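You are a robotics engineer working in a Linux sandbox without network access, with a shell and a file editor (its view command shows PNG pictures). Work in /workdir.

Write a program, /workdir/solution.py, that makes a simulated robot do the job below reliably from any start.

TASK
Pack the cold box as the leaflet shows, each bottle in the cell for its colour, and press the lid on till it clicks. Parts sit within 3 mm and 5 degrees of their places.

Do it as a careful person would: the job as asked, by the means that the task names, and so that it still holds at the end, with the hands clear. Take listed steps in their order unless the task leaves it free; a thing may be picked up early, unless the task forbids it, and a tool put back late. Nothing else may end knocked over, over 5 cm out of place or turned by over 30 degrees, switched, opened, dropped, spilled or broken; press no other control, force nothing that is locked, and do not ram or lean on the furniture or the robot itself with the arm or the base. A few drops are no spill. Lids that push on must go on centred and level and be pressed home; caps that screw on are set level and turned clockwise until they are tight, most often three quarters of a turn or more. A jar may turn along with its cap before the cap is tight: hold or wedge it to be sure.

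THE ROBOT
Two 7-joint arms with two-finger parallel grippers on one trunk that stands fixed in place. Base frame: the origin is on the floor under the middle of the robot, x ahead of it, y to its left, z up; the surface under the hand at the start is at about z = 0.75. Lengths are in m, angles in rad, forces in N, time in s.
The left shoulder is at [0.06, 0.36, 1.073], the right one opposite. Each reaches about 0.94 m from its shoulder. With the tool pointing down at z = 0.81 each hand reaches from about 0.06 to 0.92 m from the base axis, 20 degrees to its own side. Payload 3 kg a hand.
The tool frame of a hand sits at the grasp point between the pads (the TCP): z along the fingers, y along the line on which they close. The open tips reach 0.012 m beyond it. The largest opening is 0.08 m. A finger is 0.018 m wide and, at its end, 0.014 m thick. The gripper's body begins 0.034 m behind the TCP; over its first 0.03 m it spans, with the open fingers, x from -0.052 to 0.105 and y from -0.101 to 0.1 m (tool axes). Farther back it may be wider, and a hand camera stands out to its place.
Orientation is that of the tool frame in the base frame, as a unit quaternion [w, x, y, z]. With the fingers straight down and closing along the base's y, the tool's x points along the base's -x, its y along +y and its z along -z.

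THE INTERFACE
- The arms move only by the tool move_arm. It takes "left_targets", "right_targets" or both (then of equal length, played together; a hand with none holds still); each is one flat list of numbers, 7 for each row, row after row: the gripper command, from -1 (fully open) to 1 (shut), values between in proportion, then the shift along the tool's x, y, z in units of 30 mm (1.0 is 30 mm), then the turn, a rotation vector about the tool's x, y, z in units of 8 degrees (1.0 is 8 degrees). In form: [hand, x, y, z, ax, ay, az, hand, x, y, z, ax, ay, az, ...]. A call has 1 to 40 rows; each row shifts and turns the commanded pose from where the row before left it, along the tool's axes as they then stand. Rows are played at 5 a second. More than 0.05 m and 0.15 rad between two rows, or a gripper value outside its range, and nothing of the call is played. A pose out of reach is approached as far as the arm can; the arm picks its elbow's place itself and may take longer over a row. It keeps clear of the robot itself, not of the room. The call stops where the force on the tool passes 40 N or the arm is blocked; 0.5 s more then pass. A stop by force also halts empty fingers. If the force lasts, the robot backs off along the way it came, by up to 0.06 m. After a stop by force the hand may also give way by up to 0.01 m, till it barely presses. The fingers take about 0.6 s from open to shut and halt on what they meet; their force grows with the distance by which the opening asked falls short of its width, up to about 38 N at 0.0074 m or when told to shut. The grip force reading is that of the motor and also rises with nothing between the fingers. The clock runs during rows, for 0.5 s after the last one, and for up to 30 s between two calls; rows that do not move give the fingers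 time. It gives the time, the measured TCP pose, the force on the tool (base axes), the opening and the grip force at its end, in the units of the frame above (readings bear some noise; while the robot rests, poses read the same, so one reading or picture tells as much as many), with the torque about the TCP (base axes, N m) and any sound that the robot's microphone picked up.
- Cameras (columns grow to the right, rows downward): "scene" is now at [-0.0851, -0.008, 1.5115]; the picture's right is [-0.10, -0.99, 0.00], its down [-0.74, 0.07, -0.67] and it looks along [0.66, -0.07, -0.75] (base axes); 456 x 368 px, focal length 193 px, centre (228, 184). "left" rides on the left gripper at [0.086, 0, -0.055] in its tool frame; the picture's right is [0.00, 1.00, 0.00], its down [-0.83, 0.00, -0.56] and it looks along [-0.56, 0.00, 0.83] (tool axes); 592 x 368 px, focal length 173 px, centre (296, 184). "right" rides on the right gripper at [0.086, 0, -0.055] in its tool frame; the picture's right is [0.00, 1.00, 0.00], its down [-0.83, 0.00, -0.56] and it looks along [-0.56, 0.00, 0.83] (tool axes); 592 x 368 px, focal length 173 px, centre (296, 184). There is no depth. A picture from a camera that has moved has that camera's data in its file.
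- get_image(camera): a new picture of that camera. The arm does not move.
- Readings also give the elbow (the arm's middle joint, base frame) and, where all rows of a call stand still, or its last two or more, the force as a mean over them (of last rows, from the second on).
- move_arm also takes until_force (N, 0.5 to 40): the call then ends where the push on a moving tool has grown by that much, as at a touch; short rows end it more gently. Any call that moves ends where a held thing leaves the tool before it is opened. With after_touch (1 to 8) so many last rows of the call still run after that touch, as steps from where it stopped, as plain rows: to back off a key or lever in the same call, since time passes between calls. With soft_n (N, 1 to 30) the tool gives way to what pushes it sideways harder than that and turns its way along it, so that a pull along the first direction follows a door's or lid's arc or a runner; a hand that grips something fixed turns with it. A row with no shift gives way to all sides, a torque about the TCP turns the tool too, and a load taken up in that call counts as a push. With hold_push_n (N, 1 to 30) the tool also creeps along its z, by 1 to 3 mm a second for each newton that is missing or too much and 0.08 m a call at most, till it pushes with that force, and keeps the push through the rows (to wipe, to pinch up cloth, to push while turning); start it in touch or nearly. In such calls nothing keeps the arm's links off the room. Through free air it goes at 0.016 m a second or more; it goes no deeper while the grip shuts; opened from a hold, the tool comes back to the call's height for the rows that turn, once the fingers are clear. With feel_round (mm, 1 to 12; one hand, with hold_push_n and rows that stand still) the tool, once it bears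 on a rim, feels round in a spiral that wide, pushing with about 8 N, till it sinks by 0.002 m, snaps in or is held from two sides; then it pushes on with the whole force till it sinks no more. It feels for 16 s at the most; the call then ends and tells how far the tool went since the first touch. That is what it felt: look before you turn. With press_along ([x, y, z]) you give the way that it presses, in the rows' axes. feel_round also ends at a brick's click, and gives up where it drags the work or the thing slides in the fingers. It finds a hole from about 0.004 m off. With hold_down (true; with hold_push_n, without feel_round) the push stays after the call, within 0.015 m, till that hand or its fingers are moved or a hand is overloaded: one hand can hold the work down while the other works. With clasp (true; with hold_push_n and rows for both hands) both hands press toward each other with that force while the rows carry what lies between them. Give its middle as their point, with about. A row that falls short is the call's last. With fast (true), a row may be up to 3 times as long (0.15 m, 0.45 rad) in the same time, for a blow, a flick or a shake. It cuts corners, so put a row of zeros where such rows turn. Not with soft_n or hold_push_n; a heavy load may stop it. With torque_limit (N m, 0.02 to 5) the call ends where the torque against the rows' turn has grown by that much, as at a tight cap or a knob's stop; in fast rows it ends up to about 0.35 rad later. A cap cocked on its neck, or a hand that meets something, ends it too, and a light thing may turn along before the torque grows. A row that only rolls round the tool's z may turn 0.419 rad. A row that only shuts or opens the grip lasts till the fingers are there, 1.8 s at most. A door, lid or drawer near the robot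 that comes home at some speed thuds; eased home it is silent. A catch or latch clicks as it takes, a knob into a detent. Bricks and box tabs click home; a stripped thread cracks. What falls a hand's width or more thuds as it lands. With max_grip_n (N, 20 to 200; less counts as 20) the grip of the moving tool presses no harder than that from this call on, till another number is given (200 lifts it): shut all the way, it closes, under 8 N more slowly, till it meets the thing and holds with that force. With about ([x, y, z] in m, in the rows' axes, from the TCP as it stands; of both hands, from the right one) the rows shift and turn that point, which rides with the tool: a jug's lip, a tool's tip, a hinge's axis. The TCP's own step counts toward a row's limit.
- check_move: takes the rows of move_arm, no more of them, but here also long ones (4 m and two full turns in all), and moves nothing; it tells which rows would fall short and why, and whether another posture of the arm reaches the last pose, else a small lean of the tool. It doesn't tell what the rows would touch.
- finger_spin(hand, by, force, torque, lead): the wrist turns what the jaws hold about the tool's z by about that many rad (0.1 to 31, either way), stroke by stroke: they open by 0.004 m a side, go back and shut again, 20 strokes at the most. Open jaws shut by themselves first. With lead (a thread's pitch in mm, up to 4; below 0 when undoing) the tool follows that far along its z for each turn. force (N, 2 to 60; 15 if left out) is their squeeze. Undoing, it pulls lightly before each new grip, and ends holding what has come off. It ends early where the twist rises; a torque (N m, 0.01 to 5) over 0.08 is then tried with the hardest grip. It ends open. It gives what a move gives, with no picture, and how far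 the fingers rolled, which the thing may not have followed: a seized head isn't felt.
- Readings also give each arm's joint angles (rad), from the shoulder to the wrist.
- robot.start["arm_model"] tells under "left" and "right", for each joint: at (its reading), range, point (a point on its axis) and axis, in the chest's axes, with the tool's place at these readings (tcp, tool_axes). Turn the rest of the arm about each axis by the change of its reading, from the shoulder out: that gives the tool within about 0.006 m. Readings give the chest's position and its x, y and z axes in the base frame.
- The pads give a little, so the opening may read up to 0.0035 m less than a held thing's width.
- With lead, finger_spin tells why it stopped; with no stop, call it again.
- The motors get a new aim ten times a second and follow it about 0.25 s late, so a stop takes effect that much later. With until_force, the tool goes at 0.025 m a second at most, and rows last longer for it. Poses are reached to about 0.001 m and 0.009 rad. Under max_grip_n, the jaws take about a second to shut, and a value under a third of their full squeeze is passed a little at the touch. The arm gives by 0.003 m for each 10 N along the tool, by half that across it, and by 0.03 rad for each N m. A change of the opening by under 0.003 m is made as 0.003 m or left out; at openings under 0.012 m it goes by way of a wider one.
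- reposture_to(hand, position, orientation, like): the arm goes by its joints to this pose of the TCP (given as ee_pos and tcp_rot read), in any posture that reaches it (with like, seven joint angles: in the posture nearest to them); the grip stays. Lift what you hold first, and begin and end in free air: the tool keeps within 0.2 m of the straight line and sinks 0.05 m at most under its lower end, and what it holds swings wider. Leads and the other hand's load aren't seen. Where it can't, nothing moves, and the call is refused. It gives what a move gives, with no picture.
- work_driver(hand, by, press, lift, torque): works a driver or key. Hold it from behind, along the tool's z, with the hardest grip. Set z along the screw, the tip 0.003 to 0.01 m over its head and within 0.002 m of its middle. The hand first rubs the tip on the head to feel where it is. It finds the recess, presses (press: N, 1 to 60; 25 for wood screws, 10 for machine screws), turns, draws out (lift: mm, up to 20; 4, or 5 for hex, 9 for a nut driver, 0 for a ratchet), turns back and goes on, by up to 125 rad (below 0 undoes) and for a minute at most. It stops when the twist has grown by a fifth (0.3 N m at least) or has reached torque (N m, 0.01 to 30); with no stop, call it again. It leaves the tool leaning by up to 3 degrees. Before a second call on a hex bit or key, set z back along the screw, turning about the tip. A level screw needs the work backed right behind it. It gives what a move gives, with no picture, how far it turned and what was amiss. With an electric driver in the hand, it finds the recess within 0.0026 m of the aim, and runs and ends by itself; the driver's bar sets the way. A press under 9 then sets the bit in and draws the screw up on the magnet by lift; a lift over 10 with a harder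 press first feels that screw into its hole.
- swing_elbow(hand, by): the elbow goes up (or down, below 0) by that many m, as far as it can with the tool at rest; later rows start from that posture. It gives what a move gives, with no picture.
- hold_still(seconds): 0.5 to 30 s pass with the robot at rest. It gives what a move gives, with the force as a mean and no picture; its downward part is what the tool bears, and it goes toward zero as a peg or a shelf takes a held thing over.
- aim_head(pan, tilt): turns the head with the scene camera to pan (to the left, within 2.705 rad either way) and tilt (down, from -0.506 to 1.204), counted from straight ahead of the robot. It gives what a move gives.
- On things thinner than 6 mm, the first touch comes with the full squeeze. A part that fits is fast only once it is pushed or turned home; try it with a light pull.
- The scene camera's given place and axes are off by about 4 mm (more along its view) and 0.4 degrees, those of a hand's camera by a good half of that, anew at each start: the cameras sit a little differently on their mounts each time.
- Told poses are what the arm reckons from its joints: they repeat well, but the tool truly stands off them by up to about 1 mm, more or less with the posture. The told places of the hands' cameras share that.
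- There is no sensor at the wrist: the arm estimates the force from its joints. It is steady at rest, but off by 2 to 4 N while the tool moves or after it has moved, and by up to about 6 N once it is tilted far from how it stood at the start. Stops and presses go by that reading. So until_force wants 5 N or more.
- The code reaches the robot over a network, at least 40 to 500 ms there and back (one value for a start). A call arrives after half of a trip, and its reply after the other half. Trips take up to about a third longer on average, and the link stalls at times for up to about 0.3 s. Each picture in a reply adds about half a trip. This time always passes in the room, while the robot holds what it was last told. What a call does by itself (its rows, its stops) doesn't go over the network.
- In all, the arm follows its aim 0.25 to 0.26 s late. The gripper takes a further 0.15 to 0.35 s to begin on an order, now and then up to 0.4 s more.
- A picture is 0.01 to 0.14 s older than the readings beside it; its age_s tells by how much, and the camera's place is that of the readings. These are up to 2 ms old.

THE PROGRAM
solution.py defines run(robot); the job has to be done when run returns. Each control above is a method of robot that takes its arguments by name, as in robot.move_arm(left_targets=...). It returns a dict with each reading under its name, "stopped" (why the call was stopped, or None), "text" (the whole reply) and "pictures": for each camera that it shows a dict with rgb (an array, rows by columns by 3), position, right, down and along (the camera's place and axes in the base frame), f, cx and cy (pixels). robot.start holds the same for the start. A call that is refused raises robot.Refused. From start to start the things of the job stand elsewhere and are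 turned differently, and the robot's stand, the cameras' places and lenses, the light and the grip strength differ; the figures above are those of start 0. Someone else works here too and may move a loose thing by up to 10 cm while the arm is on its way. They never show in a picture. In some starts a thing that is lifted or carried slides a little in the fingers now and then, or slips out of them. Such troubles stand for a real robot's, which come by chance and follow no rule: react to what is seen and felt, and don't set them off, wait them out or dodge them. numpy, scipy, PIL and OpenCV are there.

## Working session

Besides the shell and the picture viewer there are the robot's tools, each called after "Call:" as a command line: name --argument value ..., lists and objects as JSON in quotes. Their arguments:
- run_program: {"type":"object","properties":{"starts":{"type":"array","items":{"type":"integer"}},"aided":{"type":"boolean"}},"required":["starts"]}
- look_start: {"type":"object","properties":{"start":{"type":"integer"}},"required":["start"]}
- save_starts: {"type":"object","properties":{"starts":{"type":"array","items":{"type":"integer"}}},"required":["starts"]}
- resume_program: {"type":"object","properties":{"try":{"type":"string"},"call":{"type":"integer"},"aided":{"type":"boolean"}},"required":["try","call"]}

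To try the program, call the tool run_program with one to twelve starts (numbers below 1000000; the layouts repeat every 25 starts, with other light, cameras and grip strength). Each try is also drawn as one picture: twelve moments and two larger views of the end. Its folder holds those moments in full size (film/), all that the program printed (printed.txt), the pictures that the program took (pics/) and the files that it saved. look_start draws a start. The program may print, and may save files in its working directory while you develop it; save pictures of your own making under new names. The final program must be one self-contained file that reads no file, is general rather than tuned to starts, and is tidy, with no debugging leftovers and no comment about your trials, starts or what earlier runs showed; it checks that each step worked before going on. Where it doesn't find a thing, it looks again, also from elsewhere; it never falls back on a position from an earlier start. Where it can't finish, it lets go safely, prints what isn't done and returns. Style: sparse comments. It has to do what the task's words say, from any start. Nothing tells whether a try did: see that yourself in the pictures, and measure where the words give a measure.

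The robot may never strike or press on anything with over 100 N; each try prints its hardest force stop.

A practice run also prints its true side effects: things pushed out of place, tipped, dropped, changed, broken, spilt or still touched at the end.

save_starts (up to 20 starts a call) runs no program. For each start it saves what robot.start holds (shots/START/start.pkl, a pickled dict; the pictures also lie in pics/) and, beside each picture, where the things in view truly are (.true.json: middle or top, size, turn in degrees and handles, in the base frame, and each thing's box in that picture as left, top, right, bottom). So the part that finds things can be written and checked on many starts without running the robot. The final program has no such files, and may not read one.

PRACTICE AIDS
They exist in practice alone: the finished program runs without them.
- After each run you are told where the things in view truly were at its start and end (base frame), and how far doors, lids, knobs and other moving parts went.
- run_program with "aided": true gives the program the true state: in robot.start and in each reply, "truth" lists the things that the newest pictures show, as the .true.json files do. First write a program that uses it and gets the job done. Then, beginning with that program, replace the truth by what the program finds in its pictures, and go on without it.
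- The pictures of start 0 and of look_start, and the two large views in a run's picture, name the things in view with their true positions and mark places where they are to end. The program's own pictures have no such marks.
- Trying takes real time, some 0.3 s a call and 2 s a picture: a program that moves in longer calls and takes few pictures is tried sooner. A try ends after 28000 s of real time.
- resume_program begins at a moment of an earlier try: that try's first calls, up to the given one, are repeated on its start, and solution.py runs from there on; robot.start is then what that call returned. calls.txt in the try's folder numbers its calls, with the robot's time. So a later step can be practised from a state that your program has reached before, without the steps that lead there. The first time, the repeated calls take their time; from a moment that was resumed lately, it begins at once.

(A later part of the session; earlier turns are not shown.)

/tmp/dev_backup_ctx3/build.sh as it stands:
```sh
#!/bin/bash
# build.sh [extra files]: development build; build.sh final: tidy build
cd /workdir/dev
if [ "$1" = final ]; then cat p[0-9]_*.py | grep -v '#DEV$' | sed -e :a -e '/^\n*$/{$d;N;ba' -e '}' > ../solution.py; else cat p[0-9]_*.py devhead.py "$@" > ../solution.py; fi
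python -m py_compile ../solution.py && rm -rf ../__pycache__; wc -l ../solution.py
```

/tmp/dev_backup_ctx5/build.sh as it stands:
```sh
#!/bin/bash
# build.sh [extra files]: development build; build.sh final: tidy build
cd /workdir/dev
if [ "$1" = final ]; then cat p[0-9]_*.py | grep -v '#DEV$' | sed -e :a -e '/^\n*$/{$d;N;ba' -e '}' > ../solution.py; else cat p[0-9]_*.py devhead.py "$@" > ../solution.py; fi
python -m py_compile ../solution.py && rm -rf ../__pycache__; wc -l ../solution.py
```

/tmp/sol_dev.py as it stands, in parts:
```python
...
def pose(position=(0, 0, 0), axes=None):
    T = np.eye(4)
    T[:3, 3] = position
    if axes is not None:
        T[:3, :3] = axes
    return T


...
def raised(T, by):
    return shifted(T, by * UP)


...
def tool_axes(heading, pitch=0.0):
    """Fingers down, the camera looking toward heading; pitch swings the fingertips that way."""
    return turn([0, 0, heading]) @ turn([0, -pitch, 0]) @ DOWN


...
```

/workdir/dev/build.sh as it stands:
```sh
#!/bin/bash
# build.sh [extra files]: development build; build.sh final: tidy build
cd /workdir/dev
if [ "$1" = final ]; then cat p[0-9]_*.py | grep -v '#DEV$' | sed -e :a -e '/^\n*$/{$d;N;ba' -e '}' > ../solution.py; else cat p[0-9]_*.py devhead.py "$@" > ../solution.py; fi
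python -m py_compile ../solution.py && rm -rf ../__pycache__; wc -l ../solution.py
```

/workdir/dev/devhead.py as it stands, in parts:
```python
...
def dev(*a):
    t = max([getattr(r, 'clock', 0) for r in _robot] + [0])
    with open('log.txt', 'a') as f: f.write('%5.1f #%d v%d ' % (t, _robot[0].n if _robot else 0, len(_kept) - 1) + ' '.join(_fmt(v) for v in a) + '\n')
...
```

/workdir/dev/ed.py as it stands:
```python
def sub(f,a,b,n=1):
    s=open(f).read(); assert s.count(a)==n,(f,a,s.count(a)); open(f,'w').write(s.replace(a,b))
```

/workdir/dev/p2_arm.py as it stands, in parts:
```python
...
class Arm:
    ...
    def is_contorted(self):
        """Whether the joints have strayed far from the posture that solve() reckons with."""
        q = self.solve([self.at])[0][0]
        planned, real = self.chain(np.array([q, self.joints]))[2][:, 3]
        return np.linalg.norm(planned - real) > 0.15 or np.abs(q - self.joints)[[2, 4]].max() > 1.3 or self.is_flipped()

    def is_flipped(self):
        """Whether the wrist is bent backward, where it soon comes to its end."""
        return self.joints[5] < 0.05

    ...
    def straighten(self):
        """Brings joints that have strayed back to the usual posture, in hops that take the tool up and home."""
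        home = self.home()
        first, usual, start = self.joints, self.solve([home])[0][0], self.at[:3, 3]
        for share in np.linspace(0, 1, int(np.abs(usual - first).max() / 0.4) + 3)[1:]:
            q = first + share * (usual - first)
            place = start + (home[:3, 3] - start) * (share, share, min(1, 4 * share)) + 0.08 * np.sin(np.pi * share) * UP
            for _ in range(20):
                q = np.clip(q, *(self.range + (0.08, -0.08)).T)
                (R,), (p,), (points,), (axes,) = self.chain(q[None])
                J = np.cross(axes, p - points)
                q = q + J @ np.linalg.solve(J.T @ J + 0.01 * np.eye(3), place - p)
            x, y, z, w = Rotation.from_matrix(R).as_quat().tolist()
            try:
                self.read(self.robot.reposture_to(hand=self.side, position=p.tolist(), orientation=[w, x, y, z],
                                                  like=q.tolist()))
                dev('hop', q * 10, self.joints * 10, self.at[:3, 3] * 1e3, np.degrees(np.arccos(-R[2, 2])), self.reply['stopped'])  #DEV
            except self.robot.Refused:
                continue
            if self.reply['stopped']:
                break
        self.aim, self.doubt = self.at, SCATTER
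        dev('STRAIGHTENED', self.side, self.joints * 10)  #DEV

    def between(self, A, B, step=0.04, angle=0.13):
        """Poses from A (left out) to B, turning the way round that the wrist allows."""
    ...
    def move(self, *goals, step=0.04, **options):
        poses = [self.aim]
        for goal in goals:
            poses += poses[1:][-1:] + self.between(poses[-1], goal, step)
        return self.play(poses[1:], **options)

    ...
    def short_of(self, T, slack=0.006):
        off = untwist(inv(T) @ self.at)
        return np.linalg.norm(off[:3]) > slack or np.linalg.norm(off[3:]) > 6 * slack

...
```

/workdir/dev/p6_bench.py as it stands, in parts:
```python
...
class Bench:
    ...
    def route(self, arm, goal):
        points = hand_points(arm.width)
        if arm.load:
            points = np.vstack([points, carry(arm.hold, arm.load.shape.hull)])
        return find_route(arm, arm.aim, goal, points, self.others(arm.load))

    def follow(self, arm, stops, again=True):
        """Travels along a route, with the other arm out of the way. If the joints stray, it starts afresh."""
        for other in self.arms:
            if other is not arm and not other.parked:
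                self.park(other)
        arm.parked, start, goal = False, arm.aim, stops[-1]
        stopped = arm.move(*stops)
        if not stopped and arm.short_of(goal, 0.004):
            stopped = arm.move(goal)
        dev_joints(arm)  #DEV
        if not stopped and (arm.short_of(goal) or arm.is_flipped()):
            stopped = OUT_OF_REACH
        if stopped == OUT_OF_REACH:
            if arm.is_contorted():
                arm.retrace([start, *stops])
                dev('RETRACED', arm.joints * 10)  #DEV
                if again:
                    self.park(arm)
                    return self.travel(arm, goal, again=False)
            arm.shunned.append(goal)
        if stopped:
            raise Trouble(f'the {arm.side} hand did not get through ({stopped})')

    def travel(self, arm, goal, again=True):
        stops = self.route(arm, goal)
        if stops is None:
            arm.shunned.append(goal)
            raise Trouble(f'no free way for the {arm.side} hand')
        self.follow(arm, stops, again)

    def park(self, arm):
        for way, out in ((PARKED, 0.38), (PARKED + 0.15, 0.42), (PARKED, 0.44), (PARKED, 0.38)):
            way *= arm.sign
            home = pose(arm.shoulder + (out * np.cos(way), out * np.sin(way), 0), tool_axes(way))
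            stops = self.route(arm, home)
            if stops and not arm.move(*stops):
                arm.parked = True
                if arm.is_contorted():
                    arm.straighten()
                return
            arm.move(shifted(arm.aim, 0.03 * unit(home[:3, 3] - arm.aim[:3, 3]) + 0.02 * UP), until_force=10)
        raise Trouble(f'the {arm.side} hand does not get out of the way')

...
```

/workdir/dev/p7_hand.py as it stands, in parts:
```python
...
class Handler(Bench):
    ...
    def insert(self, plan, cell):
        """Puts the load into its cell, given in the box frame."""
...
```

```bash
cd /workdir/dev; cat p7_hand.py
```

```text
# ---------------------------------------------------------------- handling

class Fitting:
    """How a part goes in: the heights over its place where it gets tight, how far to sway it there
    (along, across and round), and the height under which it can't fall over any more."""

    def __init__(self, spots, sway, guided):
        self.spots, self.sway, self.guided = spots, np.array(sway), guided


FITTINGS = {'long divider': Fitting((0.044, 0.0385), (0.0013, 0.0012, 0.02), 0.037),
            'short divider': Fitting((0.068, 0.055, 0.028), (0.0013, 0.0007, 0), 0.023),
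            'ice pack': Fitting((0.067, 0.043), (0.0012, 0.0012, 0), 0.02),
            'logger': Fitting((0.044,), (0.0012, 0.0012, 0), 0.02),
            'bottle': Fitting((0.066,), (0.0012, 0.0012, 0), 0.015),
            'lid': Fitting((0.018, 0.010), (0.002, 0.002, 0), 0.0065)}
CLICK_FORCE = 35
OVER_CAPS = 0.058  # the height over its seat at which the lid clears the packed bottles


def descent(T, depth, step):
    return [raised(T, -d) for d in np.linspace(0, depth, int(np.ceil(depth / step)) + 1)[1:]]


def threading(start, end, spots, sway, gently=0.008):
    """Legs of offsets (x, y, z, yaw) that lead a part down to its place, swaying it at the tight spots."""
    def straight(high, low, step):
        return [(0, 0, h, 0) for h in np.linspace(high, low, int(np.ceil(max(0, high - low) / step)) + 1)[1:]]

    legs = []
    for spot in (s for s in spots if start > s > end):
        depths = np.linspace(-0.0008, 0.005, 31)
        sizes = np.interp(depths, (0, 0.0012, 0.004, 0.005), (0, 1, 1, 0))[:, None]
        waves = sizes * sway * np.sin(2 * np.pi * np.arange(len(depths))[:, None] / (13, 7.5, 10))
        legs += [straight(start, spot + 0.001, 0.003), list(np.insert(waves, 2, spot - depths, axis=1))]
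        start = spot - depths[-1]
    slow = min(start, end + gently)
    return legs + [straight(start, slow, 0.004) + straight(slow, end, 0.0016)]


def clearly_better(fit, than):
    return fit.merit > than.merit + 0.08 * than.count + 3


def is_squashed(arm):
    """The foam lid gives in the fingers, and can't be measured till it has its shape again."""
    return arm.load.kind == 'lid' and arm.opening < arm.grips.width - 0.002


class Handler(Bench):
    """Picks things up, carries them and puts them down."""

    def side_view(self, arm, thing, slant):
        headings = yaw_of(thing.at) + np.array([0.5, -0.5]) * np.pi
        heading = headings[np.cos(headings - arm.bearing(thing.middle())).argmax()]
        return self.look(arm, thing.middle(), 0.17 if 'divider' in thing.kind else 0.22, heading, slant)

    def refit(self, thing, views):
        """Measures a resting thing anew; it has to be about where it was thought to be."""
        others = self.others(thing)
        if thing.kind == 'bottle':
            fit, far = (fit_bottle(thing.at, self.board, views, others, spread) for spread in (0.002, 0.008))
        else:
            spread = (0.003, 0.003, 0.001, 0.01, 0.01, 0.02) if thing.kind == 'lid' else (0.002, 0.0015, 0.0007, 0.02, 0.01, 0.012)
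            fit, far = (Fit(thing.shape, thing.at, k * np.array(spread), views, others) for k in (1, 4))
        dev('refit', thing.name, np.array(fit.matches) * 100, fit.count, fit.moved * 1e3, fit.merit, far.merit, shows_colour(views[-1], thing, fit.at, others))  #DEV
        fit = far if clearly_better(far, fit) else fit
        if fit.matches[-1] < 0.55 or shows_colour(views[-1], thing, fit.at, others) < 0.4:
            raise Trouble(f'the {thing.name} is not where it was')
        thing.at = fit.at

    def pick(self, plan):
        arm, thing, grips = plan.arm, plan.thing, plan.grips
        self.get_ready(arm)
        if arm.is_contorted():
            self.park(arm)
        arm.width = grips.width + 2 * grips.gape
        loaded = np.vstack([hand_points(grips.width), carry(inv(plan.style), thing.shape.hull)])
        if not find_route(arm, raised(plan.grasp(), 0.05), raised(plan.target @ plan.style, 0.085), loaded, self.others(thing)):
            arm.shunned += [plan.grasp(), plan.target @ plan.style]
            raise Trouble(f'no free way for the {thing.name}')
        views = [] if isinstance(thing.shape, Round) else self.side_view(arm, thing, 0.7)
        for _ in range(2):
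            before = plan.grasp()
            self.travel(arm, raised(before, HOVER))
            self.refit(thing, views + [self.snap(arm)])
            plan.face(before)
            grasp = plan.grasp()
            if np.linalg.norm(grasp[:3, 3] - before[:3, 3]) < 0.01:
                break
        if clearance([grasp], hand_points(arm.width), self.things) < 0:
            raise Trouble(f'no room for the fingers at the {thing.name}')
        arm.move(raised(grasp, HOVER - 0.008))
        arm.feel(descent(arm.aim, HOVER - 0.008, 0.005), 2)
        if arm.reply['stopped'] or arm.short_of(grasp, 0.002): dev('DESC', untwist(inv(grasp) @ arm.at) * 1e3, arm.force, arm.reply['stopped']); self.snap(arm)  #DEV
        if arm.short_of(grasp, 0.005):
            arm.shunned.append(grasp)
            arm.move(raised(arm.at, HOVER))
            raise Trouble(f'the fingers did not get down to the {thing.name}')
        thing.at = thing.at @ plan.spin
        arm.jaws(0)
        local = inv(thing.at) @ arm.at
        arm.hold = plan.hold = inv(pose(local[:3, 3] * (1, 0, 1), tool_axes(0, np.arctan2(local[0, 2], -local[2, 2]))))
        dev('shut', arm.opening * 1e3, arm.reply[arm.side + '_finger_force'], local[:3, 3] * 1e3)  #DEV
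        arm.load, arm.grips, arm.origin = thing, grips, thing.at
        if not grips.holds(arm.opening):
            raise Trouble(f'the fingers missed the {thing.name}')
        stopped = arm.play([raised(arm.aim, h) for h in (0.005, 0.015, 0.03, 0.05)])
        if stopped or not grips.holds(arm.opening):
            raise Trouble(f'the {thing.name} did not come up')

    def scoop(self, plan):
        """Takes up a fallen ice pack."""
        arm, pack = plan.arm, plan.thing
        self.get_ready(arm)
        arm.width = plan.width
        views = self.side_view(arm, pack, 0.7)
        self.travel(arm, plan.approach()[0])
        self.refit(pack, views + [self.snap(arm)])
        way = plan.approach()
        arm.move(way[0])
        arm.feel(way, 2)
        dev('under', untwist(inv(way[-1]) @ arm.at) * 1e3, arm.force); self.snap(arm); dev_pack(self)  #DEV
        if arm.short_of(way[-1], 0.004):
            arm.shunned.append(way[-1])
            arm.move(way[0])
            raise Trouble('the fingers did not get round the edge of the ice pack')
        arm.jaws(0)
        dev('shut', arm.opening * 1e3, arm.force); self.snap(arm); dev_pack(self)  #DEV
        arm.load, arm.grips, arm.origin = pack, plan.grips, plan.target
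        arm.hold = plan.hold = inv(plan.style)
        stopped = arm.move(raised(arm.aim, 0.03 + 0.06 * plan.attack), step=0.004)
        dev('up', arm.opening * 1e3, arm.force); self.snap(arm); dev_pack(self)  #DEV
        if stopped or not plan.grips.holds(arm.opening):
            raise Trouble('the ice pack did not come up')

    def gauge(self, plan):
        """Measures how the load sits in the fingers. Returns the view."""
        arm, thing, grips = plan.arm, plan.thing, plan.grips
        if not grips.holds(arm.opening):
            raise Trouble(f'the {thing.name} has left the fingers')
        view = self.snap(arm)
        if is_squashed(arm):
            return view
        fit, far = (Fit(thing.shape, view.tool @ plan.hold, (shift, 0.0007, shift, 0.005, pitch, 0.005),
                        [view], self.others(thing), jitter=0, pivot=inv(plan.hold)[:3, 3])
                    for shift, pitch in (grips.settling, (0.004, 0.08) if any(grips.settling) else (0, 0)))
        dev('gauge', fit.match, fit.count, fit.moved * 1e3, fit.merit, 'far', far.merit, far.moved * 1e3, arm.opening * 1e3)  #DEV
        if clearly_better(far, fit) and far.match > 0.5:
            fit, plan.hold = far, inv(view.tool) @ far.at
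        arm.hold = inv(view.tool) @ fit.at if fit.match > 0.5 else plan.hold
        thing.at = view.tool @ arm.hold
        return view

    def refit_box(self, views):
        """Measures the box as this posture of the arm sees it."""
        spread = (0.0015, 0.0015, 0.001, 0.003, 0.003, 0.005)
        fit = Fit(self.box.shape, self.board.at, spread, views, self.others(self.box), jitter=0)
        if fit.match > 0.5 and fit.count > 80:
            self.box.at = fit.at

    def let_go(self, arm, at, room=LET_GO):
        thing = arm.load
        arm.jaws(max(0.012, arm.grips.width + 2 * room))
        arm.load, thing.at = None, at
        arm.play([raised(arm.aim, h) for h in (0.006, 0.015, 0.03, HOVER)])

    def free_places(self, thing):
        """Places on the board where the thing may be stood, the near and roomy ones first."""
        yaws = [0] if thing.kind == 'bottle' else np.arange(12) * np.pi / 12
        around = self.others(thing, self.board)
        if thing.kind in HOLDER_SIZE:
            holders = [self.place_of(x, y, 0, yaw) for kind, x, y, yaw in HOLDERS if kind == thing.kind]
            return [T for T in holders if gap(carry(T, thing.shape.hull), around) > 0.002]
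        places = []
        for (x, y), yaw in itertools.product(patch(-0.35, 0.35, -0.16, 0.05, 0.035), yaws):
            T = self.place_of(x, y, 0, yaw)
            points = carry(T, thing.shape.hull)
            room = min(gap(points, around), 4 * gap(points[points[:, 2] < T[2, 3] + 0.001] + 0.012 * UP, [self.board]) - 0.005)
            if room > 0.012:
                places.append((np.linalg.norm(T[:3, 3] - thing.at[:3, 3]) - 20 * min(room, 0.035), T))
        return [T for _, T in sorted(places, key=lambda p: p[0])]

    def resting_place(self, arm):
        """Where the load can be put by: a bottle on a free place, anything else where it came from."""
        if arm.load.kind == 'bottle':
            others, points = self.others(arm.load), hand_points(WIDE)
            for spot in self.free_places(arm.load)[:20]:
                places = spot @ np.array(arm.grips.spins)
                costs = arm.effort(places @ inv(arm.hold))
                for k in np.argsort(costs)[:np.isfinite(costs).sum()]:
                    tool = places[k] @ inv(arm.hold)
                    if clearance([tool], points, others) > 0.004 and self.route(arm, raised(tool, 0.03)):
                        return places[k]
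        return arm.origin

    def set_down(self, arm, place):
        """Lowers the load onto a place or into a holder till it touches, and lets go."""
        kind, tool = arm.load.kind, place @ inv(arm.hold)
        spots = HOLDER_SIZE[kind][2:] if kind in HOLDER_SIZE else ()
        self.travel(arm, raised(tool, 0.03))
        for attempt, sway in enumerate((0.0012, -0.0024, 0.004) if spots else (0, 0)):
            for leg in threading(0.03, -0.008, spots, np.array([sway, sway, 0]), gently=0.016):
                if arm.feel([shifted(tool, step[:3]) for step in leg], 2 * attempt):
                    break
            height = arm.at[2, 3] - tool[2, 3]
            dev('set', height * 1e3, arm.force)  #DEV
            if height < (0.02 if kind == 'lid' else 0.009):
                return self.let_go(arm, place, 0.006)
            arm.move(raised(tool, max(0.03, height + 0.01)))
        raise Trouble(f'something is in the way of the {arm.load.name}')

    def free_hand(self, arm):
        """After a mishap: puts the load back where it came from, or opens the empty fingers."""
        arm.rest()
        if arm.grips.holds(arm.opening):
            self.snap(arm); dev_tru(self, arm.load, inv(self.box.at) @ arm.at @ arm.hold)  #DEV
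            self.set_down(arm, self.resting_place(arm))
        else:
            arm.move(raised(arm.aim, 0.02), until_force=10)
            self.let_go(arm, arm.origin, arm.grips.gape)

    def insert(self, plan, cell):
        """Puts the load into its cell, given in the box frame."""
        arm, thing, fitting = plan.arm, plan.thing, FITTINGS[plan.thing.kind]
        is_lid, aside = thing.kind == 'lid', 0.0

        def tool(x, y, height, yaw=0.0):
            return self.box.at @ cell @ flat(x + aside, y, height, yaw) @ inv(arm.hold)

        def measure():
            view = self.gauge(plan)
            if not is_lid:
                self.refit_box([view])

        def offset():
            return inv(self.box.at @ cell) @ arm.at @ arm.hold

        top, end = fitting.spots[0] + 0.006, plan.drop or -0.002
        spots = () if thing.kind == 'bottle' else fitting.spots
        self.travel(arm, tool(0, 0, OVER_CAPS if is_lid else top + 0.008))
        for height in np.arange(OVER_CAPS, top, -0.004)[1:]:
            if is_squashed(arm):
                arm.move(tool(0, 0, height))
        measure()
        for attempt, wider in enumerate((1, -1.3, 1.8, -2.4, 3, -1)):
            arm.move(tool(0, 0, top))
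            measure()
            dev_tru(self, thing, cell)  #DEV
            arm.move(tool(0, 0, top))
            for leg in threading(top, end, spots, (np.sign(wider) if is_lid else wider) * fitting.sway):
                if arm.feel([tool(*step) for step in leg], attempt // 2):
                    break
            if not plan.grips.holds(arm.opening):
                break
            height = offset()[2, 3]
            dev('down', offset()[:3, 3] * 1e3, arm.force, arm.reply['stopped'] is not None)  #DEV
            if is_lid:
                self.gauge(plan)
                slope = offset()[2, 0]
                dev('slope', slope * 1e3, offset()[:3, 3] * 1e3); dev_tru(self, thing, cell)  #DEV
                if height < fitting.guided and abs(slope) < 0.012 and self.press_home(arm):
                    break
                aside += 0.002 * np.clip(slope / 0.012, -1, 1)
            elif height < (fitting.guided if attempt > 1 or 'divider' in thing.kind else plan.drop + 0.004):
                break
            else:
                self.snap(arm); dev_tru(self, thing, cell)  #DEV
                spots = (height + 0.001, *(s for s in fitting.spots if s < height - 0.005))
                top = height + 0.006
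        else:
            arm.move(tool(0, 0, OVER_CAPS if is_lid else fitting.spots[0] + 0.02))
            raise Trouble(f'the {thing.name} does not go in')
        self.let_go(arm, self.box.at @ cell)

    def press_home(self, arm):
        """Presses down firmly, and tells whether it clicked."""
        arm.heard = ''
        arm.play(descent(arm.aim, 0.03, 0.001), until_force=CLICK_FORCE)
        dev('press', arm.force, arm.heard)  #DEV
        return 'snap' in arm.heard or 'click' in arm.heard

    def inspect(self, plan):
        """How far the highest end of a part that was put in stands over its place."""
        arm, thing = plan.arm, plan.thing
        views = [self.snap(arm)]
        if 'divider' in thing.kind or thing.kind == 'lid':
            views += self.side_view(arm, thing, 0.5 if 'divider' in thing.kind else 1.0)
        fit = Fit(thing.shape, thing.at, (0.001, 0.001, 0.008, 0.02, 0.04, 0.01), views, self.others(thing))
        if 'divider' in thing.kind and fit.match < 0.8:
            hung = [thing.at @ pose((0, 0, 0.022), turn([0, slope, 0])) for slope in (0, 0.28, -0.28)]
            other = best_fit(thing.shape, hung, (0.003, 0.002, 0.004, 0.04, 0.03, 0.015), views, self.others(thing))
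            dev('hung', other.match, other.merit, fit.merit)  #DEV
            fit = other if clearly_better(other, fit) and other.match > fit.match else fit
        dev('check', thing.name, fit.match, fit.count, fit.moved * 1e3, fit.doubt * 1e3, shows_colour(views[0], thing, fit.at, self.others(thing))); dev_tru(self, thing, inv(self.box.at) @ thing.at)  #DEV
        if fit.match < 0.4:
            raise Trouble(f'the {thing.name} is not seen in its place')
        ends = np.array([(s * thing.shape.hull[:, 0].max(), 0, 0) for s in (1, -1)])
        return (carry(inv(thing.at) @ fit.at, ends)[:, 2] - 2 * np.hypot(fit.doubt[2], ends[0, 0] * fit.doubt[4])).max(), fit.at

    def push_down(self, plan, force):
        """Presses on a part in its place with shut fingertips."""
        arm, thing = plan.arm, plan.thing
        tips = pose((plan.style[0, 3], 0.006, thing.shape.height + 0.012), plan.style[:3, :3])
        arm.width = 0
        self.travel(arm, raised(thing.at @ tips, 0.04))
        arm.play(descent(arm.aim, 0.044 + 0.0004 * force, 0.0015), until_force=force)
        arm.move(raised(arm.at, 0.04))
```

```bash
cd /workdir/dev; cat p8_job.py; cat devhead.py; cat res.py; cat x.py; cat ed.py
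```

```text
# ---------------------------------------------------------------- the job

STEPS = ([('long divider', flat(0, 0, FLOOR))]
         + [('short divider', flat(side * SLOT_X, 0, FLOOR, np.pi / 2)) for side in (-1, 1)]
         + [('ice pack', flat(side * POCKET_X, 0, FLOOR, np.pi / 2)) for side in (-1, 1)]
         + [('logger', flat(*HOLE, FLOOR))])
LAST_STEP = ('lid', flat(0, 0, SHOULDER))
TRIES = 10


class Packer(Handler):
    """Takes the leaflet's steps in turn, and tries again where one goes wrong."""

    def __init__(self, robot):
        super().__init__(robot)
        self.to_do = [*STEPS, ('bottles', None), LAST_STEP]

    def easiest(self, things, targets, grips=None):
        plan = None
        for thing in things if targets else []:
            plan = plan_carry(thing, targets, self.arms, self.things, plan.cost if plan else np.inf, grips) or plan
        return plan

    def stopover(self, things, target, grips=None):
        """A plan that brings one of the things to a free place from which it can go on to the target."""
        plans = []
        for thing in things:
            stops, others = [], self.others(thing)
            for T in self.free_places(thing):
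                crowded = any(np.linalg.norm(untwist(inv(S) @ T) * (1, 1, 1, 0, 0, 0.15)) < 0.07 for S, _ in stops)
                if not crowded and len(stops) < (10 if thing.kind == 'bottle' else 40):
                    there = Thing(thing.kind, T)
                    onward = plan_carry(there, [(target, 0)], self.arms, others + [there])
                    stops.append((T, onward.cost + 2 * np.linalg.norm(T[:3, 3] - thing.at[:3, 3]) if onward else np.inf))
            plans.append(self.easiest([thing], [stop for stop in stops if stop[1] < np.inf], grips))
        return min(filter(None, plans), key=lambda p: p.cost, default=None)

    def bring_within_reach(self, name, target):
        """Rearranges things until there is a good grip that takes such a part to the target; returns that plan."""
        for _ in range(6):
            things = self.loose(name)
            things = [t for t in things if support(self.board, t.middle()) == FLOOR] or things
            if not things:
                raise Trouble(f'the {name} is not in sight')
            plan = self.easiest(things, [(target, 0)])
            if plan and (plan.cost < 2.5 or plan.thing.restood or name in HOLDER_SIZE and tilt_of(plan.thing.at) < 0.2):
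                break
            move = self.stopover([t for t in things if not t.restood or not plan], target)
            if plan and not (move and move.cost < plan.cost + 1.5):
                break
            if move is None and name == 'lid':
                self.draw_nearer(things[0])
                continue
            if move is None and name == 'ice pack':
                scoops = (plan_scoop(pack, self.free_places(pack), self.arms, self.things) for pack in things)
                move = next(filter(None, scoops), None)
            if move is None and 'bottle' in name:
                move = self.stopover(things, target, BY_THE_BODY)
            move = move or self.clear_neighbour(things)
            if move is None:
                break
            self.restand(move)
        if plan is None:
            raise Trouble(f'no grip on the {name}')
        return plan

    def restand(self, plan):
        if isinstance(plan, Scoop):
            dev_scoop(plan, self)  #DEV
            self.scoop(plan)
        else:
            dev_plan('STAGE', plan, self)  #DEV
            self.pick(plan)
        self.travel(plan.arm, raised(plan.target, 0.04) @ inv(plan.arm.hold))
        self.gauge(plan)
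        self.set_down(plan.arm, plan.target)
        plan.thing.restood = True

    def clear_neighbour(self, things):
        """A plan that takes a bottle away from beside one of the things."""
        def distance(bottle):
            return min(np.linalg.norm(bottle.middle() - thing.middle()) for thing in things)

        for bottle in sorted((b for b in self.loose('bottle') if b not in things and distance(b) < 0.13), key=distance):
            places = [T for T in self.free_places(bottle) if distance(Thing('bottle', T)) > 0.13]
            plan = self.easiest([bottle], [(T, 0) for T in places[:24:3]])
            if plan:
                return plan
        return None

    def draw_nearer(self, lid):
        """Slides a lid that lies out of reach toward the robot, with the fingertips on its top."""
        arm = min(self.arms, key=lambda a: np.linalg.norm(lid.middle() - a.shoulder))
        self.get_ready(arm)
        arm.width = 0
        self.refit(lid, self.side_view(arm, lid, 0.7))
        spots = carry(lid.at, np.insert(patch(-0.09, 0.09, -0.04, 0.04), 2, LID_BODY, axis=1))
        touches = [pose(spot, tool_axes(arm.bearing(spot), lean)) @ pose((-0.009, 0, -0.012))
                   for spot in spots for lean in (0.3, 0.45, 0.6)]
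        options = []
        for T, awkward in zip(touches, arm.solve(touches)[1]):
            if (awkward < np.inf and clearance([raised(T, 0.008)], hand_points(0), self.things) > 0.007
                    and clearance([T], PALM, self.things) > 0.008):
                options += [(cost + 0.01 * awkward, T, slide) for cost, slide in self.slides(lid, arm, T[:3, 3])]
        if not options:
            raise Trouble('the lid is out of reach')
        _, touch, slide = min(options, key=lambda o: o[0])
        dev('DRAW', carry(inv(lid.at), touch[:3, 3]) * 1e3, np.degrees(np.arccos(-touch[2, 2])), slide @ self.board.at[:3, :3] * 1e3)  #DEV
        self.travel(arm, raised(touch, 0.025))
        arm.play(descent(arm.aim, 0.032, 0.002), until_force=6)
        dev('touch', (arm.at[:3, 3] - touch[:3, 3]) * 1e3, arm.force)  #DEV
        arm.play([arm.aim] * 5 + arm.between(arm.aim, shifted(arm.aim, slide), 0.003), hold_push_n=9,
                 press_along=[float(v) for v in -arm.aim[2, :3]])
        dev('drawn', (arm.at[:3, 3] - touch[:3, 3]) * 1e3, arm.force); self.snap(arm)  #DEV
        arm.aim = arm.at
        arm.move(raised(arm.aim, 0.05))
        self.seek_lid()

    def slides(self, lid, arm, spot):
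        """The shifts that a finger at this spot can give the lid without tipping it, each with its cost."""
        around, lever = self.others(lid, self.board), spot - lid.at[:3, 3]
        rim = carry(lid.at, lid.shape.hull[lid.shape.hull[:, 2] == 0])
        for aside in np.radians(np.arange(-75, 76, 15)):
            way = turn([0, 0, arm.bearing(spot) + aside]) @ (-1, 0, 0)
            bearing = (spot + 0.04 * way) * (1, 1, 0) + (0, 0, lid.at[2, 3] + 0.01)
            for length in (0.02, 0.04, 0.06) if gap(bearing[None], [lid]) < 0 else ():
                slide = length * way
                if gap(rim + slide, around) < 0.012 or support(self.board, np.array([bearing, lid.at[:3, 3] + 0.04 * way]) + slide).any():
                    break
                yield np.linalg.norm(lid.at[:3, 3] + slide - arm.shoulder) + 0.4 * abs(np.cross(lever, way)[2]), slide

    def pack(self, name, cell):
        plan = self.bring_within_reach(name, self.box.at @ cell)
        cell = inv(self.box.at) @ plan.target
        dev_plan('PLAN', plan, self)  #DEV
        if name == 'lid':
            self.get_ready(plan.arm)
            self.refit_box(self.side_view(plan.arm, self.box, 0.7))
        self.pick(plan)
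        self.insert(plan, cell)
        for force in (CLICK_FORCE if name == 'lid' else 8, None):
            proud, seen_at = self.inspect(plan)
            if proud < (0.002 if 'divider' in name or name == 'lid' else 0.006):
                plan.thing.packed = True
                return
            if not force or proud > 0.02:
                break
            self.push_down(plan, force)
        plan.thing.at = seen_at
        raise Trouble(f'the {name} stands {1000 * proud:.0f} mm too high')

    def recover(self, name):
        """Frees the hands, and looks anew for what may lie elsewhere by now."""
        x, y, _ = carry(inv(self.board.at), min(self.arms, key=lambda arm: arm.parked).at[:3, 3])
        for arm in self.arms:
            if arm.load:
                self.free_hand(arm)
        names = [step for step, _ in self.to_do]
        if name in TINTS or 'bottle' in name:
            x, y = np.clip((x, y), (-0.2, -0.15), (0.45, 0.1))
            views = self.look_round([(x, y, 0.28, heading, 0.45) for heading in (0.7, 1.57, 2.5)] + BOTTLE_SIGHTS)
            for kind in TINTS:
                self.seek_fallen(kind, names.count(kind), views)
            self.seek_bottles([step.split()[0] for step in names if 'bottle' in step], views)
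        elif name == 'lid' and not any(lid.at[2, 3] > TABLE + RIB for lid in self.loose('lid')):
            self.seek_lid()

    def work(self):
        bottles = [(f'{colour} bottle', flat(column * CELL_X, row * CELL_Y, FLOOR)) for column, row, colour in self.survey()]
        self.to_do = [*STEPS, *bottles, LAST_STEP]
        failures = 0
        while self.to_do:
            name, cell = self.to_do[0]
            try:
                if failures:
                    self.recover(name)
                self.pack(name, cell)
                self.to_do, failures = self.to_do[1:], 0
            except Trouble as trouble:
                dev('TROUBLE', trouble)  #DEV
                failures += 1
                if failures == TRIES:
                    raise
                print(f'Trying again: {trouble}.')

    def withdraw(self, arm):
        """Leaves the hand empty and clear of everything."""
        try:
            if arm.load:
                self.free_hand(arm)
            if not arm.parked:
                self.park(arm)
        except (Trouble, self.robot.Refused):
            if arm.load and arm.feel(descent(arm.aim, 0.3, 0.005)):
                self.let_go(arm, arm.at @ arm.hold)
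            arm.move(raised(arm.aim, 0.05), until_force=10)


def run(robot):
    packer = Packer(robot)
    robot.bench = packer  #DEV
    try:
        packer.work()
        print('The box is packed and shut.')
        dev('DONE')  #DEV
    except (Trouble, robot.Refused) as trouble:
        print(f'Stopped: {trouble}. Not done: {", ".join(name for name, _ in packer.to_do)}.')
        dev('FAILED', trouble)  #DEV
    for arm in sorted(packer.arms, key=lambda arm: arm.load is None):
        packer.withdraw(arm)

# ---- development only
import pickle as _pk, time as _tm
_kept = []
_robot = []
def _fmt(v):
    if isinstance(v, (float, np.floating)): return '%.3g' % v
    if isinstance(v, np.ndarray): return '[' + ' '.join('%.1f' % x if abs(x) < 1000 else '%.0f' % x for x in v.ravel()) + ']'
    return str(v)
def dev(*a):
    t = max([getattr(r, 'clock', 0) for r in _robot] + [0])
    with open('log.txt', 'a') as f: f.write('%5.1f #%d v%d ' % (t, _robot[0].n if _robot else 0, len(_kept) - 1) + ' '.join(_fmt(v) for v in a) + '\n')
def dev_keep(view):
    r = _robot[0].last_pic
    p = r['pictures'][view.camera.name]
    _pk.dump(dict(picture=p, name=view.camera.name, opening=view.opening, truth=r.get('truth'), mount=view.camera.mount, gains=view.camera.gains,
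                  things=[(t.kind, t.at, t.colour, t.packed) for t in _robot[0].bench.things] if _robot[0].bench else []), open('v%03d.pkl' % len(_kept), 'wb'))
    _kept.append(1)
class Rec:
    def __init__(s, r): s.r = r; s.start = r.start; s.Refused = r.Refused; s.clock = 0; s.n = 0; s.bench = None; s.keys = set(); _robot.append(s)
    def __getattr__(s, k):
        f = getattr(s.r, k)
        def g(**kw):
            try: out = f(**kw)
            except s.Refused as e: dev('REFUSED', k, str(e)[:400]); raise
            s.n += 1
            s.clock = out.get('clock', s.clock)
            if k == 'get_image': s.last_pic = out
            if out.get('stopped') and 'as much as was asked' not in out['stopped']: dev('STOP', out['stopped'][:200])
            if 'out of reach' in out.get('text', ''): dev('REACH', [l[l.find('row'):] if 'out of reach' in l else l[l.find('['):] for l in out['text'].split('\n') if 'out of reach' in l or (l.startswith(kw.get('hand') or list(kw)[0].split('_')[0]) and 'joint angles' in l)])
            for key in out:
                if key not in s.start and key not in s.keys and 'stopped in' not in key and 'mean force' not in key: s.keys.add(key); dev('KEY', key, str(out[key])[:200])
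                if 'sound' in key or 'heard' in key: dev('SOUND', key, out[key])
            return out
        return g
def restore(b, run, k):
    import glob
    d = glob.glob('/workdir/runs/' + run)[0]
    for j in range(k + 1):
        p = _pk.load(open(d + '/v%03d.pkl' % j, 'rb'))
        for a in b.arms:
            if a.side == p['name']: a.camera.mount, a.camera.gains, a.camera.known = p['mount'], p['gains'], True
    b.things = []
    for kind, at, c, packed in p['things']:
        t = Thing(kind, at, c); t.packed = packed; b.things.append(t)
        if kind in ('box', 'board', 'backdrop', 'leaflet'): setattr(b, kind, t)
    for a in b.arms:
        a.parked = a.side != p['name']
        if not a.parked: a.width = p['opening']
def tru(b, name, frame=None):
    T = _robot[0].last_pic.get('truth') or []
    T = T['things'] if isinstance(T, dict) else T
    for t in T:
        if name in t['name']: dev('TRUTH', t['name'], carry(inv(b.box.at if frame is None else frame), t['centre']) * 1e3, t['size'], t['yaw'], t['tilt'], t['foot_top_z'])
def dev_off(arm, goal, off, start):
    d = goal[:3, 3] - arm.shoulder; r = unit(d * (1, 1, 0)); F = np.array([r, np.cross(UP, r), UP]) @ goal[:3, :3]
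    with open('off.txt', 'a') as f: f.write('%s %d %d %.3f %.3f ' % (arm.side[0], _robot[0].n, 1e3 * np.linalg.norm(goal[:3, 3] - start[:3, 3]), np.hypot(*d[:2]), goal[2, 3]) + ' '.join('%.2f' % (v * 1e3) for v in np.r_[F @ off[:3], F @ off[3:]]) + '\n')
def dev_tru(b, thing, cell):
    T = _robot[0].last_pic.get('truth') or []
    T = T['things'] if isinstance(T, dict) else T
    box = [t for t in T if t['name'] == 'cold box']
    B = flat(*box[0]['centre'][:2], 0.759, np.radians(box[0]['yaw'])) if box else b.box.at
    c = [(carry(inv(B @ cell), t['centre']) - (0, 0, t['size'][2] / 2), t) for t in T if thing.kind.split()[0] in t['name'] and t['name'] != 'cold box']
    if c:
        p, t = min(c, key=lambda o: np.linalg.norm(o[0][:2]))
        dev('   true', p * 1e3, 'tilt', t['tilt'], 'span %.0f' % ((t['foot_top_z'][1] - t['foot_top_z'][0] - t['size'][2]) * 1e3), 'boxerr', untwist(inv(B) @ b.box.at) * 1e3)
def dev_pack(b, name='ice pack'):
    T = _robot[0].last_pic.get('truth') or []
    T = T['things'] if isinstance(T, dict) else T
    for t in T:
        if name in t['name'] and 'board' not in t['name'] and abs(t['foot_top_z'][0] - .775) + abs(t['foot_top_z'][1] - .861) > .004: dev('   pack', carry(inv(b.board.at), t['centre']) * 1e3, 'tilt', t['tilt'], 'z', (np.array(t['foot_top_z']) - .759) * 1e3)
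def dev_scoop(p, b):
    L = inv(b.board.at) @ p.grasp(); P = inv(b.board.at) @ p.target
    dev('SCOOP', p.arm.side, 'cost', p.cost, 'attack', np.degrees(p.attack), 'style', p.style[:3, 3] * 1e3, p.style[:3, 2], 'tcp', L[:3, 3] * 1e3, 'z', L[:3, 2], 'to', carry(P, p.thing.shape.middle) * 1e3, 'putz', (P @ p.style)[:3, 2])
def dev_plan(tag, plan, b):
    dev(tag, plan.thing.name, plan.arm.side, plan.style[:3, 3] * 1e3, 'lean', np.degrees(np.arctan2(plan.style[0, 2], -plan.style[2, 2])), 'skew', np.degrees(yaw_of(plan.spin)), 'drop', plan.drop, 'cost', plan.cost, 'from', carry(inv(b.board.at), plan.thing.at[:3, 3]) * 1e3, 'tilt', np.degrees(tilt_of(plan.thing.at)), 'to', carry(inv(b.board.at), plan.target[:3, 3]) * 1e3)
def dev_joints(arm):
    q = arm.solve([arm.at])[0][0]; a, b = arm.chain(np.array([q, arm.joints]))[2][:, 3]
    with open('joints.txt', 'a') as f: f.write('%s %d %.0f %.0f %s %s\n' % (arm.side[0], _robot[0].n, np.linalg.norm(a - b) * 1e3, np.degrees(tilt_of(arm.at @ pose(axes=DOWN))), _fmt(arm.joints), _fmt(q)))
_run = run
def run(robot):
    import traceback
    try:
        _run(Rec(robot))
    except SystemExit:
        pass
    except Exception:
        dev('CRASH', traceback.format_exc()[-700:])

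# ---- development only: go on from a view of an earlier run
def _survey(self):
    import glob
    restore(self, RUN, K)
    d = glob.glob('/workdir/runs/' + RUN)[0]
    k = [int(l.split()[2][1:]) for l in open(d + '/log.txt') if ' read ' in l][0]
    p = _pk.load(open(d + '/v%03d.pkl' % k, 'rb'))
    cam = [a.camera for a in self.arms if a.side == p['name']][0]
    for t in self.things:
        if t.kind in ('bottle', 'ice pack', 'logger', 'long divider', 'short divider') and abs(carry(inv(self.box.at), t.at[:3, 3]) - (0, 0, FLOOR)).dot((0, 0, 1)) < .008 and support(self.board, t.middle()) == FLOOR: t.packed = True
    self.skip = sum(t.packed for t in self.things)
    SETUP(self)
    return read_leaflet(self.leaflet, View(p['picture'], cam, p['opening']))
_pack = Packer.pack
def _pack2(self, name, cell):
    if self.skip: self.skip -= 1; return
    _pack(self, name, cell)
    self.left = getattr(self, 'left', STEPS_MORE) - 1
    if not self.left: dev('ENOUGH'); raise SystemExit
Packer.survey, Packer.pack = _survey, _pack2
STEPS_MORE = 99
def SETUP(self): pass
RUN, K, STEPS_MORE = '037_start89', 57, 1
def SETUP(self):
    arm = self.arms[1]; arm.width = arm.opening
    dev('start', arm.joints * 10, arm.at[:3, 3] * 1e3)
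    arm.straighten()
    raise SystemExit
def sub(f,a,b,n=1):
    s=open(f).read(); assert s.count(a)==n,(f,a,s.count(a)); open(f,'w').write(s.replace(a,b))
```

```bash
cd /workdir/dev; cat > /tmp/e.py <<'EOF'
import sys; sys.path.insert(0,'.')
from ed import sub
sub('p6_bench.py','''        arm.parked, start, goal = False, arm.aim, stops[-1]
''','''        arm.parked, goal = False, stops[-1]
''')
sub('p6_bench.py','''                arm.retrace([start, *stops])
                dev('RETRACED', arm.joints * 10)  #DEV
                if again:
                    self.park(arm)
                    return self.travel(arm, goal, again=False)
''','''                self.park(arm)
                if again:
                    return self.travel(arm, goal, again=False)
''')
sub('p6_bench.py','''            way *= arm.sign
            home = pose(arm.shoulder + (out * np.cos(way), out * np.sin(way), 0), tool_axes(way))
            stops = self.route(arm, home)
            if stops and not arm.move(*stops):
                arm.parked = True
                if arm.is_contorted():
                    arm.straighten()
                return
''','''            home = arm.home(way, out)
            stops = None if arm.is_flipped() else self.route(arm, home)
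            arm.parked = bool(stops) and not arm.move(*stops)
            if arm.is_contorted():
                arm.parked = arm.straighten()
            if arm.parked:
                return
''')
sub('p2_arm.py','''        """Brings joints that have strayed back to the usual posture, in hops that take the tool up and home."""
        home = self.home()
''','''        """Brings strayed joints back to the usual posture, in hops up and home. Tells whether it got there."""
        home = self.home()
        if self.at[2, 3] < home[2, 3] - 0.1:
            self.move(raised(self.aim, 0.04), until_force=12)
''')
sub('p2_arm.py','''np.degrees(np.arccos(-R[2, 2])), self.reply['stopped'])  #DEV''','''np.degrees(np.arccos(np.clip(-R[2, 2], -1, 1))), self.reply['stopped'])  #DEV''')
sub('p2_arm.py','''        dev('STRAIGHTENED', self.side, self.joints * 10)  #DEV
''','''        dev('STRAIGHTENED', self.side, self.joints * 10)  #DEV
        return not self.short_of(home, 0.03)
''')
EOF
python /tmp/e.py; cat > x.py <<'EOF'
RUN, K, STEPS_MORE = '037_start89', 56, 1
import inspect
def SETUP(self):
    old = Arm.solve
    def solve(s, poses):
        q, c = old(s, poses)
        return q, c - 4 * np.maximum(0, q[:, 3] - 2.4) * np.abs(q[:, 4])
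    Arm.solve = solve
EOF
./build.sh res.py x.py; W=170 ./lg.sh '037_start89' '.' | sed -n '/v56 /,$p' | head -20; ls ../runs | tail -12
```

```text
2296 ../solution.py
443.2 #207 v56 check green bottle 0.765 93 [-0.2 -0.4 1.7 -5.3 17.0 -0.0] [0.8 0.4 1.4 4.2 12.0 10.0] 1
443.2 #207 v56 STAGE yellow bottle right [0.0 0.0 86.5] lean 45 skew 0 drop 0 cost 4.26 from [417.6 -80.7 12.8] tilt 90.7 to [245.0 -90.0 0.0]
461.2 #209 v57    steady 1.17 0.801 67.1 92.5
461.2 #209 v57    steady 1.31 0.814 68.9 92.6
461.2 #209 v57 refit yellow bottle [80.1] 152 [0.6 0.8 -0.3 -11.6 31.1 0.0] 67.1 68.9 1
467.1 #212 v57 shut 29.2 32.8 [-0.2 -0.1 86.5]
474.3 #214 v57 REACH ['left_joint angles: [0.188, -0.689, -0.707, 2.557, -0.463, 1.182, 0.389]', 'right_joint angles: [-1.368, 0.621, 1.436, 2.271, 2.859, -0.574, -2.145]
474.3 #214 v57 KEY right hand out of reach, approached as far as the arm can row 21 (row 21: joint 5, 6 at its end (1 is at the shoulder); short by 0.004 m and 0.052 rad)
474.3 #214 v57 TROUBLE the right hand did not get through (out of reach)
477.4 #217 v58 REACH ['left_joint angles: [0.188, -0.689, -0.707, 2.557, -0.463, 1.182, 0.389]', 'right_joint angles: [-1.304, 0.634, 1.395, 2.222, 2.831, -0.574, -2.121]
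477.4 #217 v58 TROUBLE the right hand did not get through (out of reach)
480.7 #220 v59 REACH ['left_joint angles: [0.188, -0.688, -0.707, 2.557, -0.463, 1.182, 0.389]', 'right_joint angles: [-1.354, 0.609, 1.449, 2.238, 2.845, -0.572, -2.119]
480.7 #220 v59 TROUBLE the right hand did not get through (out of reach)
483.3 #223 v60 REACH ['left_joint angles: [0.188, -0.689, -0.707, 2.557, -0.463, 1.182, 0.389]', 'right_joint angles: [-1.339, 0.609, 1.433, 2.227, 2.854, -0.572, -2.182]
483.3 #223 v60 TROUBLE the right hand did not get through (out of reach)
486.1 #226 v61 REACH ['left_joint angles: [0.188, -0.689, -0.707, 2.557, -0.463, 1.182, 0.389]', 'right_joint angles: [-1.332, 0.613, 1.44, 2.227, 2.827, -0.572, -2.203]'
486.1 #226 v61 TROUBLE the right hand did not get through (out of reach)
488.8 #229 v62 REACH ['left_joint angles: [0.188, -0.689, -0.707, 2.557, -0.463, 1.182, 0.389]', 'right_joint angles: [-1.363, 0.604, 1.471, 2.236, 2.833, -0.574, -2.204]
488.8 #229 v62 TROUBLE the right hand did not get through (out of reach)
491.6 #232 v63 REACH ['left_joint angles: [0.188, -0.689, -0.707, 2.557, -0.463, 1.182, 0.389]', 'right_joint angles: [-1.285, 0.59, 1.401, 2.18, 2.855, -0.567, -2.224]',
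037_start85
037_start88
037_start89
038_start85
039_start83
040_start89
041_start89
042_start89
043_start89
044_start89
045_start89
046_start89
```

Call:
resume_program --try "037_start89" --call 207

```text
start 89: the program ran to its end; ended at 554 s after 38 calls; force stops 0; side effects: none; picture: runs/047_start89/film.png
truly, at the start (base frame, m): long divider middle [0.708, 0.042, 0.787], turned -135.0 degrees; short divider middle [0.714, 0.127, 0.787], turned -135.0 degrees; short divider middle [0.622, 0.035, 0.787], turned -135.0 degrees; ice pack middle [0.504, -0.129, 0.802], turned -135.0 degrees; ice pack middle [0.448, -0.186, 0.802], turned -135.0 degrees; pink yoghurt bottle middle [0.609, -0.291, 0.805], turned -135.0 degrees; yellow yoghurt bottle middle [0.389, -0.338, 0.771], turned -45.0 degrees; green yoghurt bottle middle [0.614, -0.17, 0.805], turned -99.0 degrees; yellow yoghurt bottle middle [0.682, -0.228, 0.805], turned -132.0 degrees; green yoghurt bottle middle [0.54, -0.37, 0.805], turned 138.0 degrees; pink yoghurt bottle middle [0.509, -0.253, 0.805], turned 126.0 degrees; temperature logger middle [0.575, -0.073, 0.803], turned -135.0 degrees; cold box lid middle [0.948, 0.177, 0.795], turned -12.0 degrees; cold box leaflet middle [0.724, -0.51, 0.883], turned -137.0 degrees; packing board middle [0.73, -0.023, 0.767], turned -135.0 degrees
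truly, at the end (base frame, m): long divider middle [0.774, -0.067, 0.803], turned -135.0 degrees; short divider middle [0.757, -0.084, 0.803], turned 136.0 degrees; short divider middle [0.791, -0.049, 0.803], turned 136.0 degrees; ice pack middle [0.849, 0.009, 0.818], turned 45.0 degrees; ice pack middle [0.7, -0.143, 0.818], turned -135.0 degrees; pink yoghurt bottle middle [0.831, -0.049, 0.821], turned 151.0 degrees; yellow yoghurt bottle middle [0.794, -0.013, 0.821], turned -169.0 degrees; green yoghurt bottle middle [0.759, -0.121, 0.821], turned -99.0 degrees; yellow yoghurt bottle middle [0.796, -0.086, 0.821], turned -133.0 degrees; green yoghurt bottle middle [0.54, -0.37, 0.805], turned 138.0 degrees; pink yoghurt bottle middle [0.509, -0.253, 0.805], turned 126.0 degrees; temperature logger middle [0.695, -0.11, 0.819], turned -120.0 degrees; cold box lid middle [0.948, 0.177, 0.795], turned -12.0 degrees; cold box middle [0.775, -0.067, 0.801], turned -135.0 degrees; packing board middle [0.73, -0.023, 0.767], turned -135.0 degrees; woven sack middle [1.058, -0.202, 1.122]
```

```bash
cd /workdir/dev; cut -c1-220 ../runs/047_start89/log.txt
```

```text
  0.0 #0 v-1 read [0.0 2.0] [9.8 9.3 9.4]
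  0.0 #0 v-1 read [1.0 1.0] [9.0 9.3 7.9]
  0.0 #0 v-1 STAGE yellow bottle right [0.0 0.0 86.5] lean 45 skew 0 drop 0 cost 4.26 from [417.6 -80.7 12.8] tilt 90.7 to [245.0 -90.0 0.0]
461.8 #1 v-1 KEY right joints allow a turn about the tool's z of [1.571, -4.014]
466.6 #3 v-1 hop [-24.6 11.1 26.1 29.7 20.5 -5.0 3.4] [-24.2 11.4 25.9 29.6 20.0 -5.3 3.8] [367.4 -402.0 1054] 50.8 None
468.1 #4 v-1 hop [-25.7 13.6 27.5 29.8 19.0 -5.0 2.8] [-25.3 13.8 27.4 29.6 18.4 -5.4 3.1] [367.3 -439.1 1157] 70.1 None
475.8 #5 v-1 hop [-9.7 -15.7 9.8 29.5 4.9 7.8 2.1] [-8.4 -14.2 8.4 29.7 1.6 7.2 4.4] [366.7 -470.3 1153] 57.2 None
477.1 #6 v-1 hop [-10.2 -11.6 6.3 28.0 4.1 9.6 1.4] [-10.3 -11.7 6.3 28.0 4.3 9.6 1.3] [368.8 -504.9 1143] 29.5 None
478.7 #7 v-1 hop [-8.1 -7.6 2.6 26.7 2.2 10.5 0.7] [-7.8 -7.6 2.3 26.7 1.9 10.5 0.9] [371.5 -539.3 1114] 9.95 None
480.0 #8 v-1 hop [-6.0 -5.2 -0.0 25.8 0.0 10.8 0.0] [-5.9 -5.2 -0.1 25.8 -0.0 10.8 0.0] [373.6 -574.4 1074] 0 None
480.0 #8 v-1 STRAIGHTENED right [-5.9 -5.2 -0.1 25.8 -0.0 10.8 0.0]
486.4 #10 v0    steady 1.04 0.775 64.2 92.6
486.4 #10 v0    steady 1.05 0.766 63.5 92.5
486.4 #10 v0 refit yellow bottle [77.5] 152 [0.4 0.7 -0.3 -10.8 32.5 -0.0] 64.2 63.5 1
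492.2 #13 v0 shut 29.2 33.1 [-0.1 -0.1 86.1]
508.6 #17 v1 gauge 0.664 132 [-0.8 0.4 -0.1 -5.5 -5.9 0.1] 43.2 far 42.2 [-0.4 0.3 0.0 -5.3 3.3 -0.1] 29.2
513.1 #19 v1 set 1.23 [-0.8 -1.2 3.0]
516.4 #21 v1 PLAN yellow bottle left [0.0 0.0 86.5] lean 12 skew 150 drop 0 cost 0.138 from [245.0 -90.0 0.0] tilt 0.0339 to [-51.3 -26.9 15.8]
518.6 #22 v1 KEY left joints allow a turn about the tool's z of [4.538, -2.967]
531.4 #25 v2 refit yellow bottle [87.3] 118 [-1.5 -0.6 -0.2 -11.4 -1.0 -0.0] 60.4 60.1 1
537.4 #28 v2 shut 29.2 33.1 [0.4 0.3 86.7]
542.8 #31 v3 gauge 0.86 120 [0.0 0.2 0.6 -4.4 4.5 0.1] 62.3 far 63.1 [0.0 0.2 0.6 -4.1 3.9 0.0] 29.2
544.2 #33 v4 gauge 0.908 120 [-0.2 0.1 0.6 -1.8 1.3 -0.0] 68.8 far 68.2 [-0.3 0.1 0.7 -1.9 1.5 -0.0] 29.2
550.7 #35 v4 down [0.3 0.2 -0.1] [-0.8 -0.7 4.3] False
553.8 #38 v5 check yellow bottle 0.809 89 [0.7 -0.3 1.2 -10.1 -4.2 0.0] [0.8 0.4 1.1 4.1 10.3 10.0] 1
553.8 #38 v5 ENOUGH
```

```bash
cd /workdir/dev; ./build.sh
```

```text
2265 ../solution.py
```

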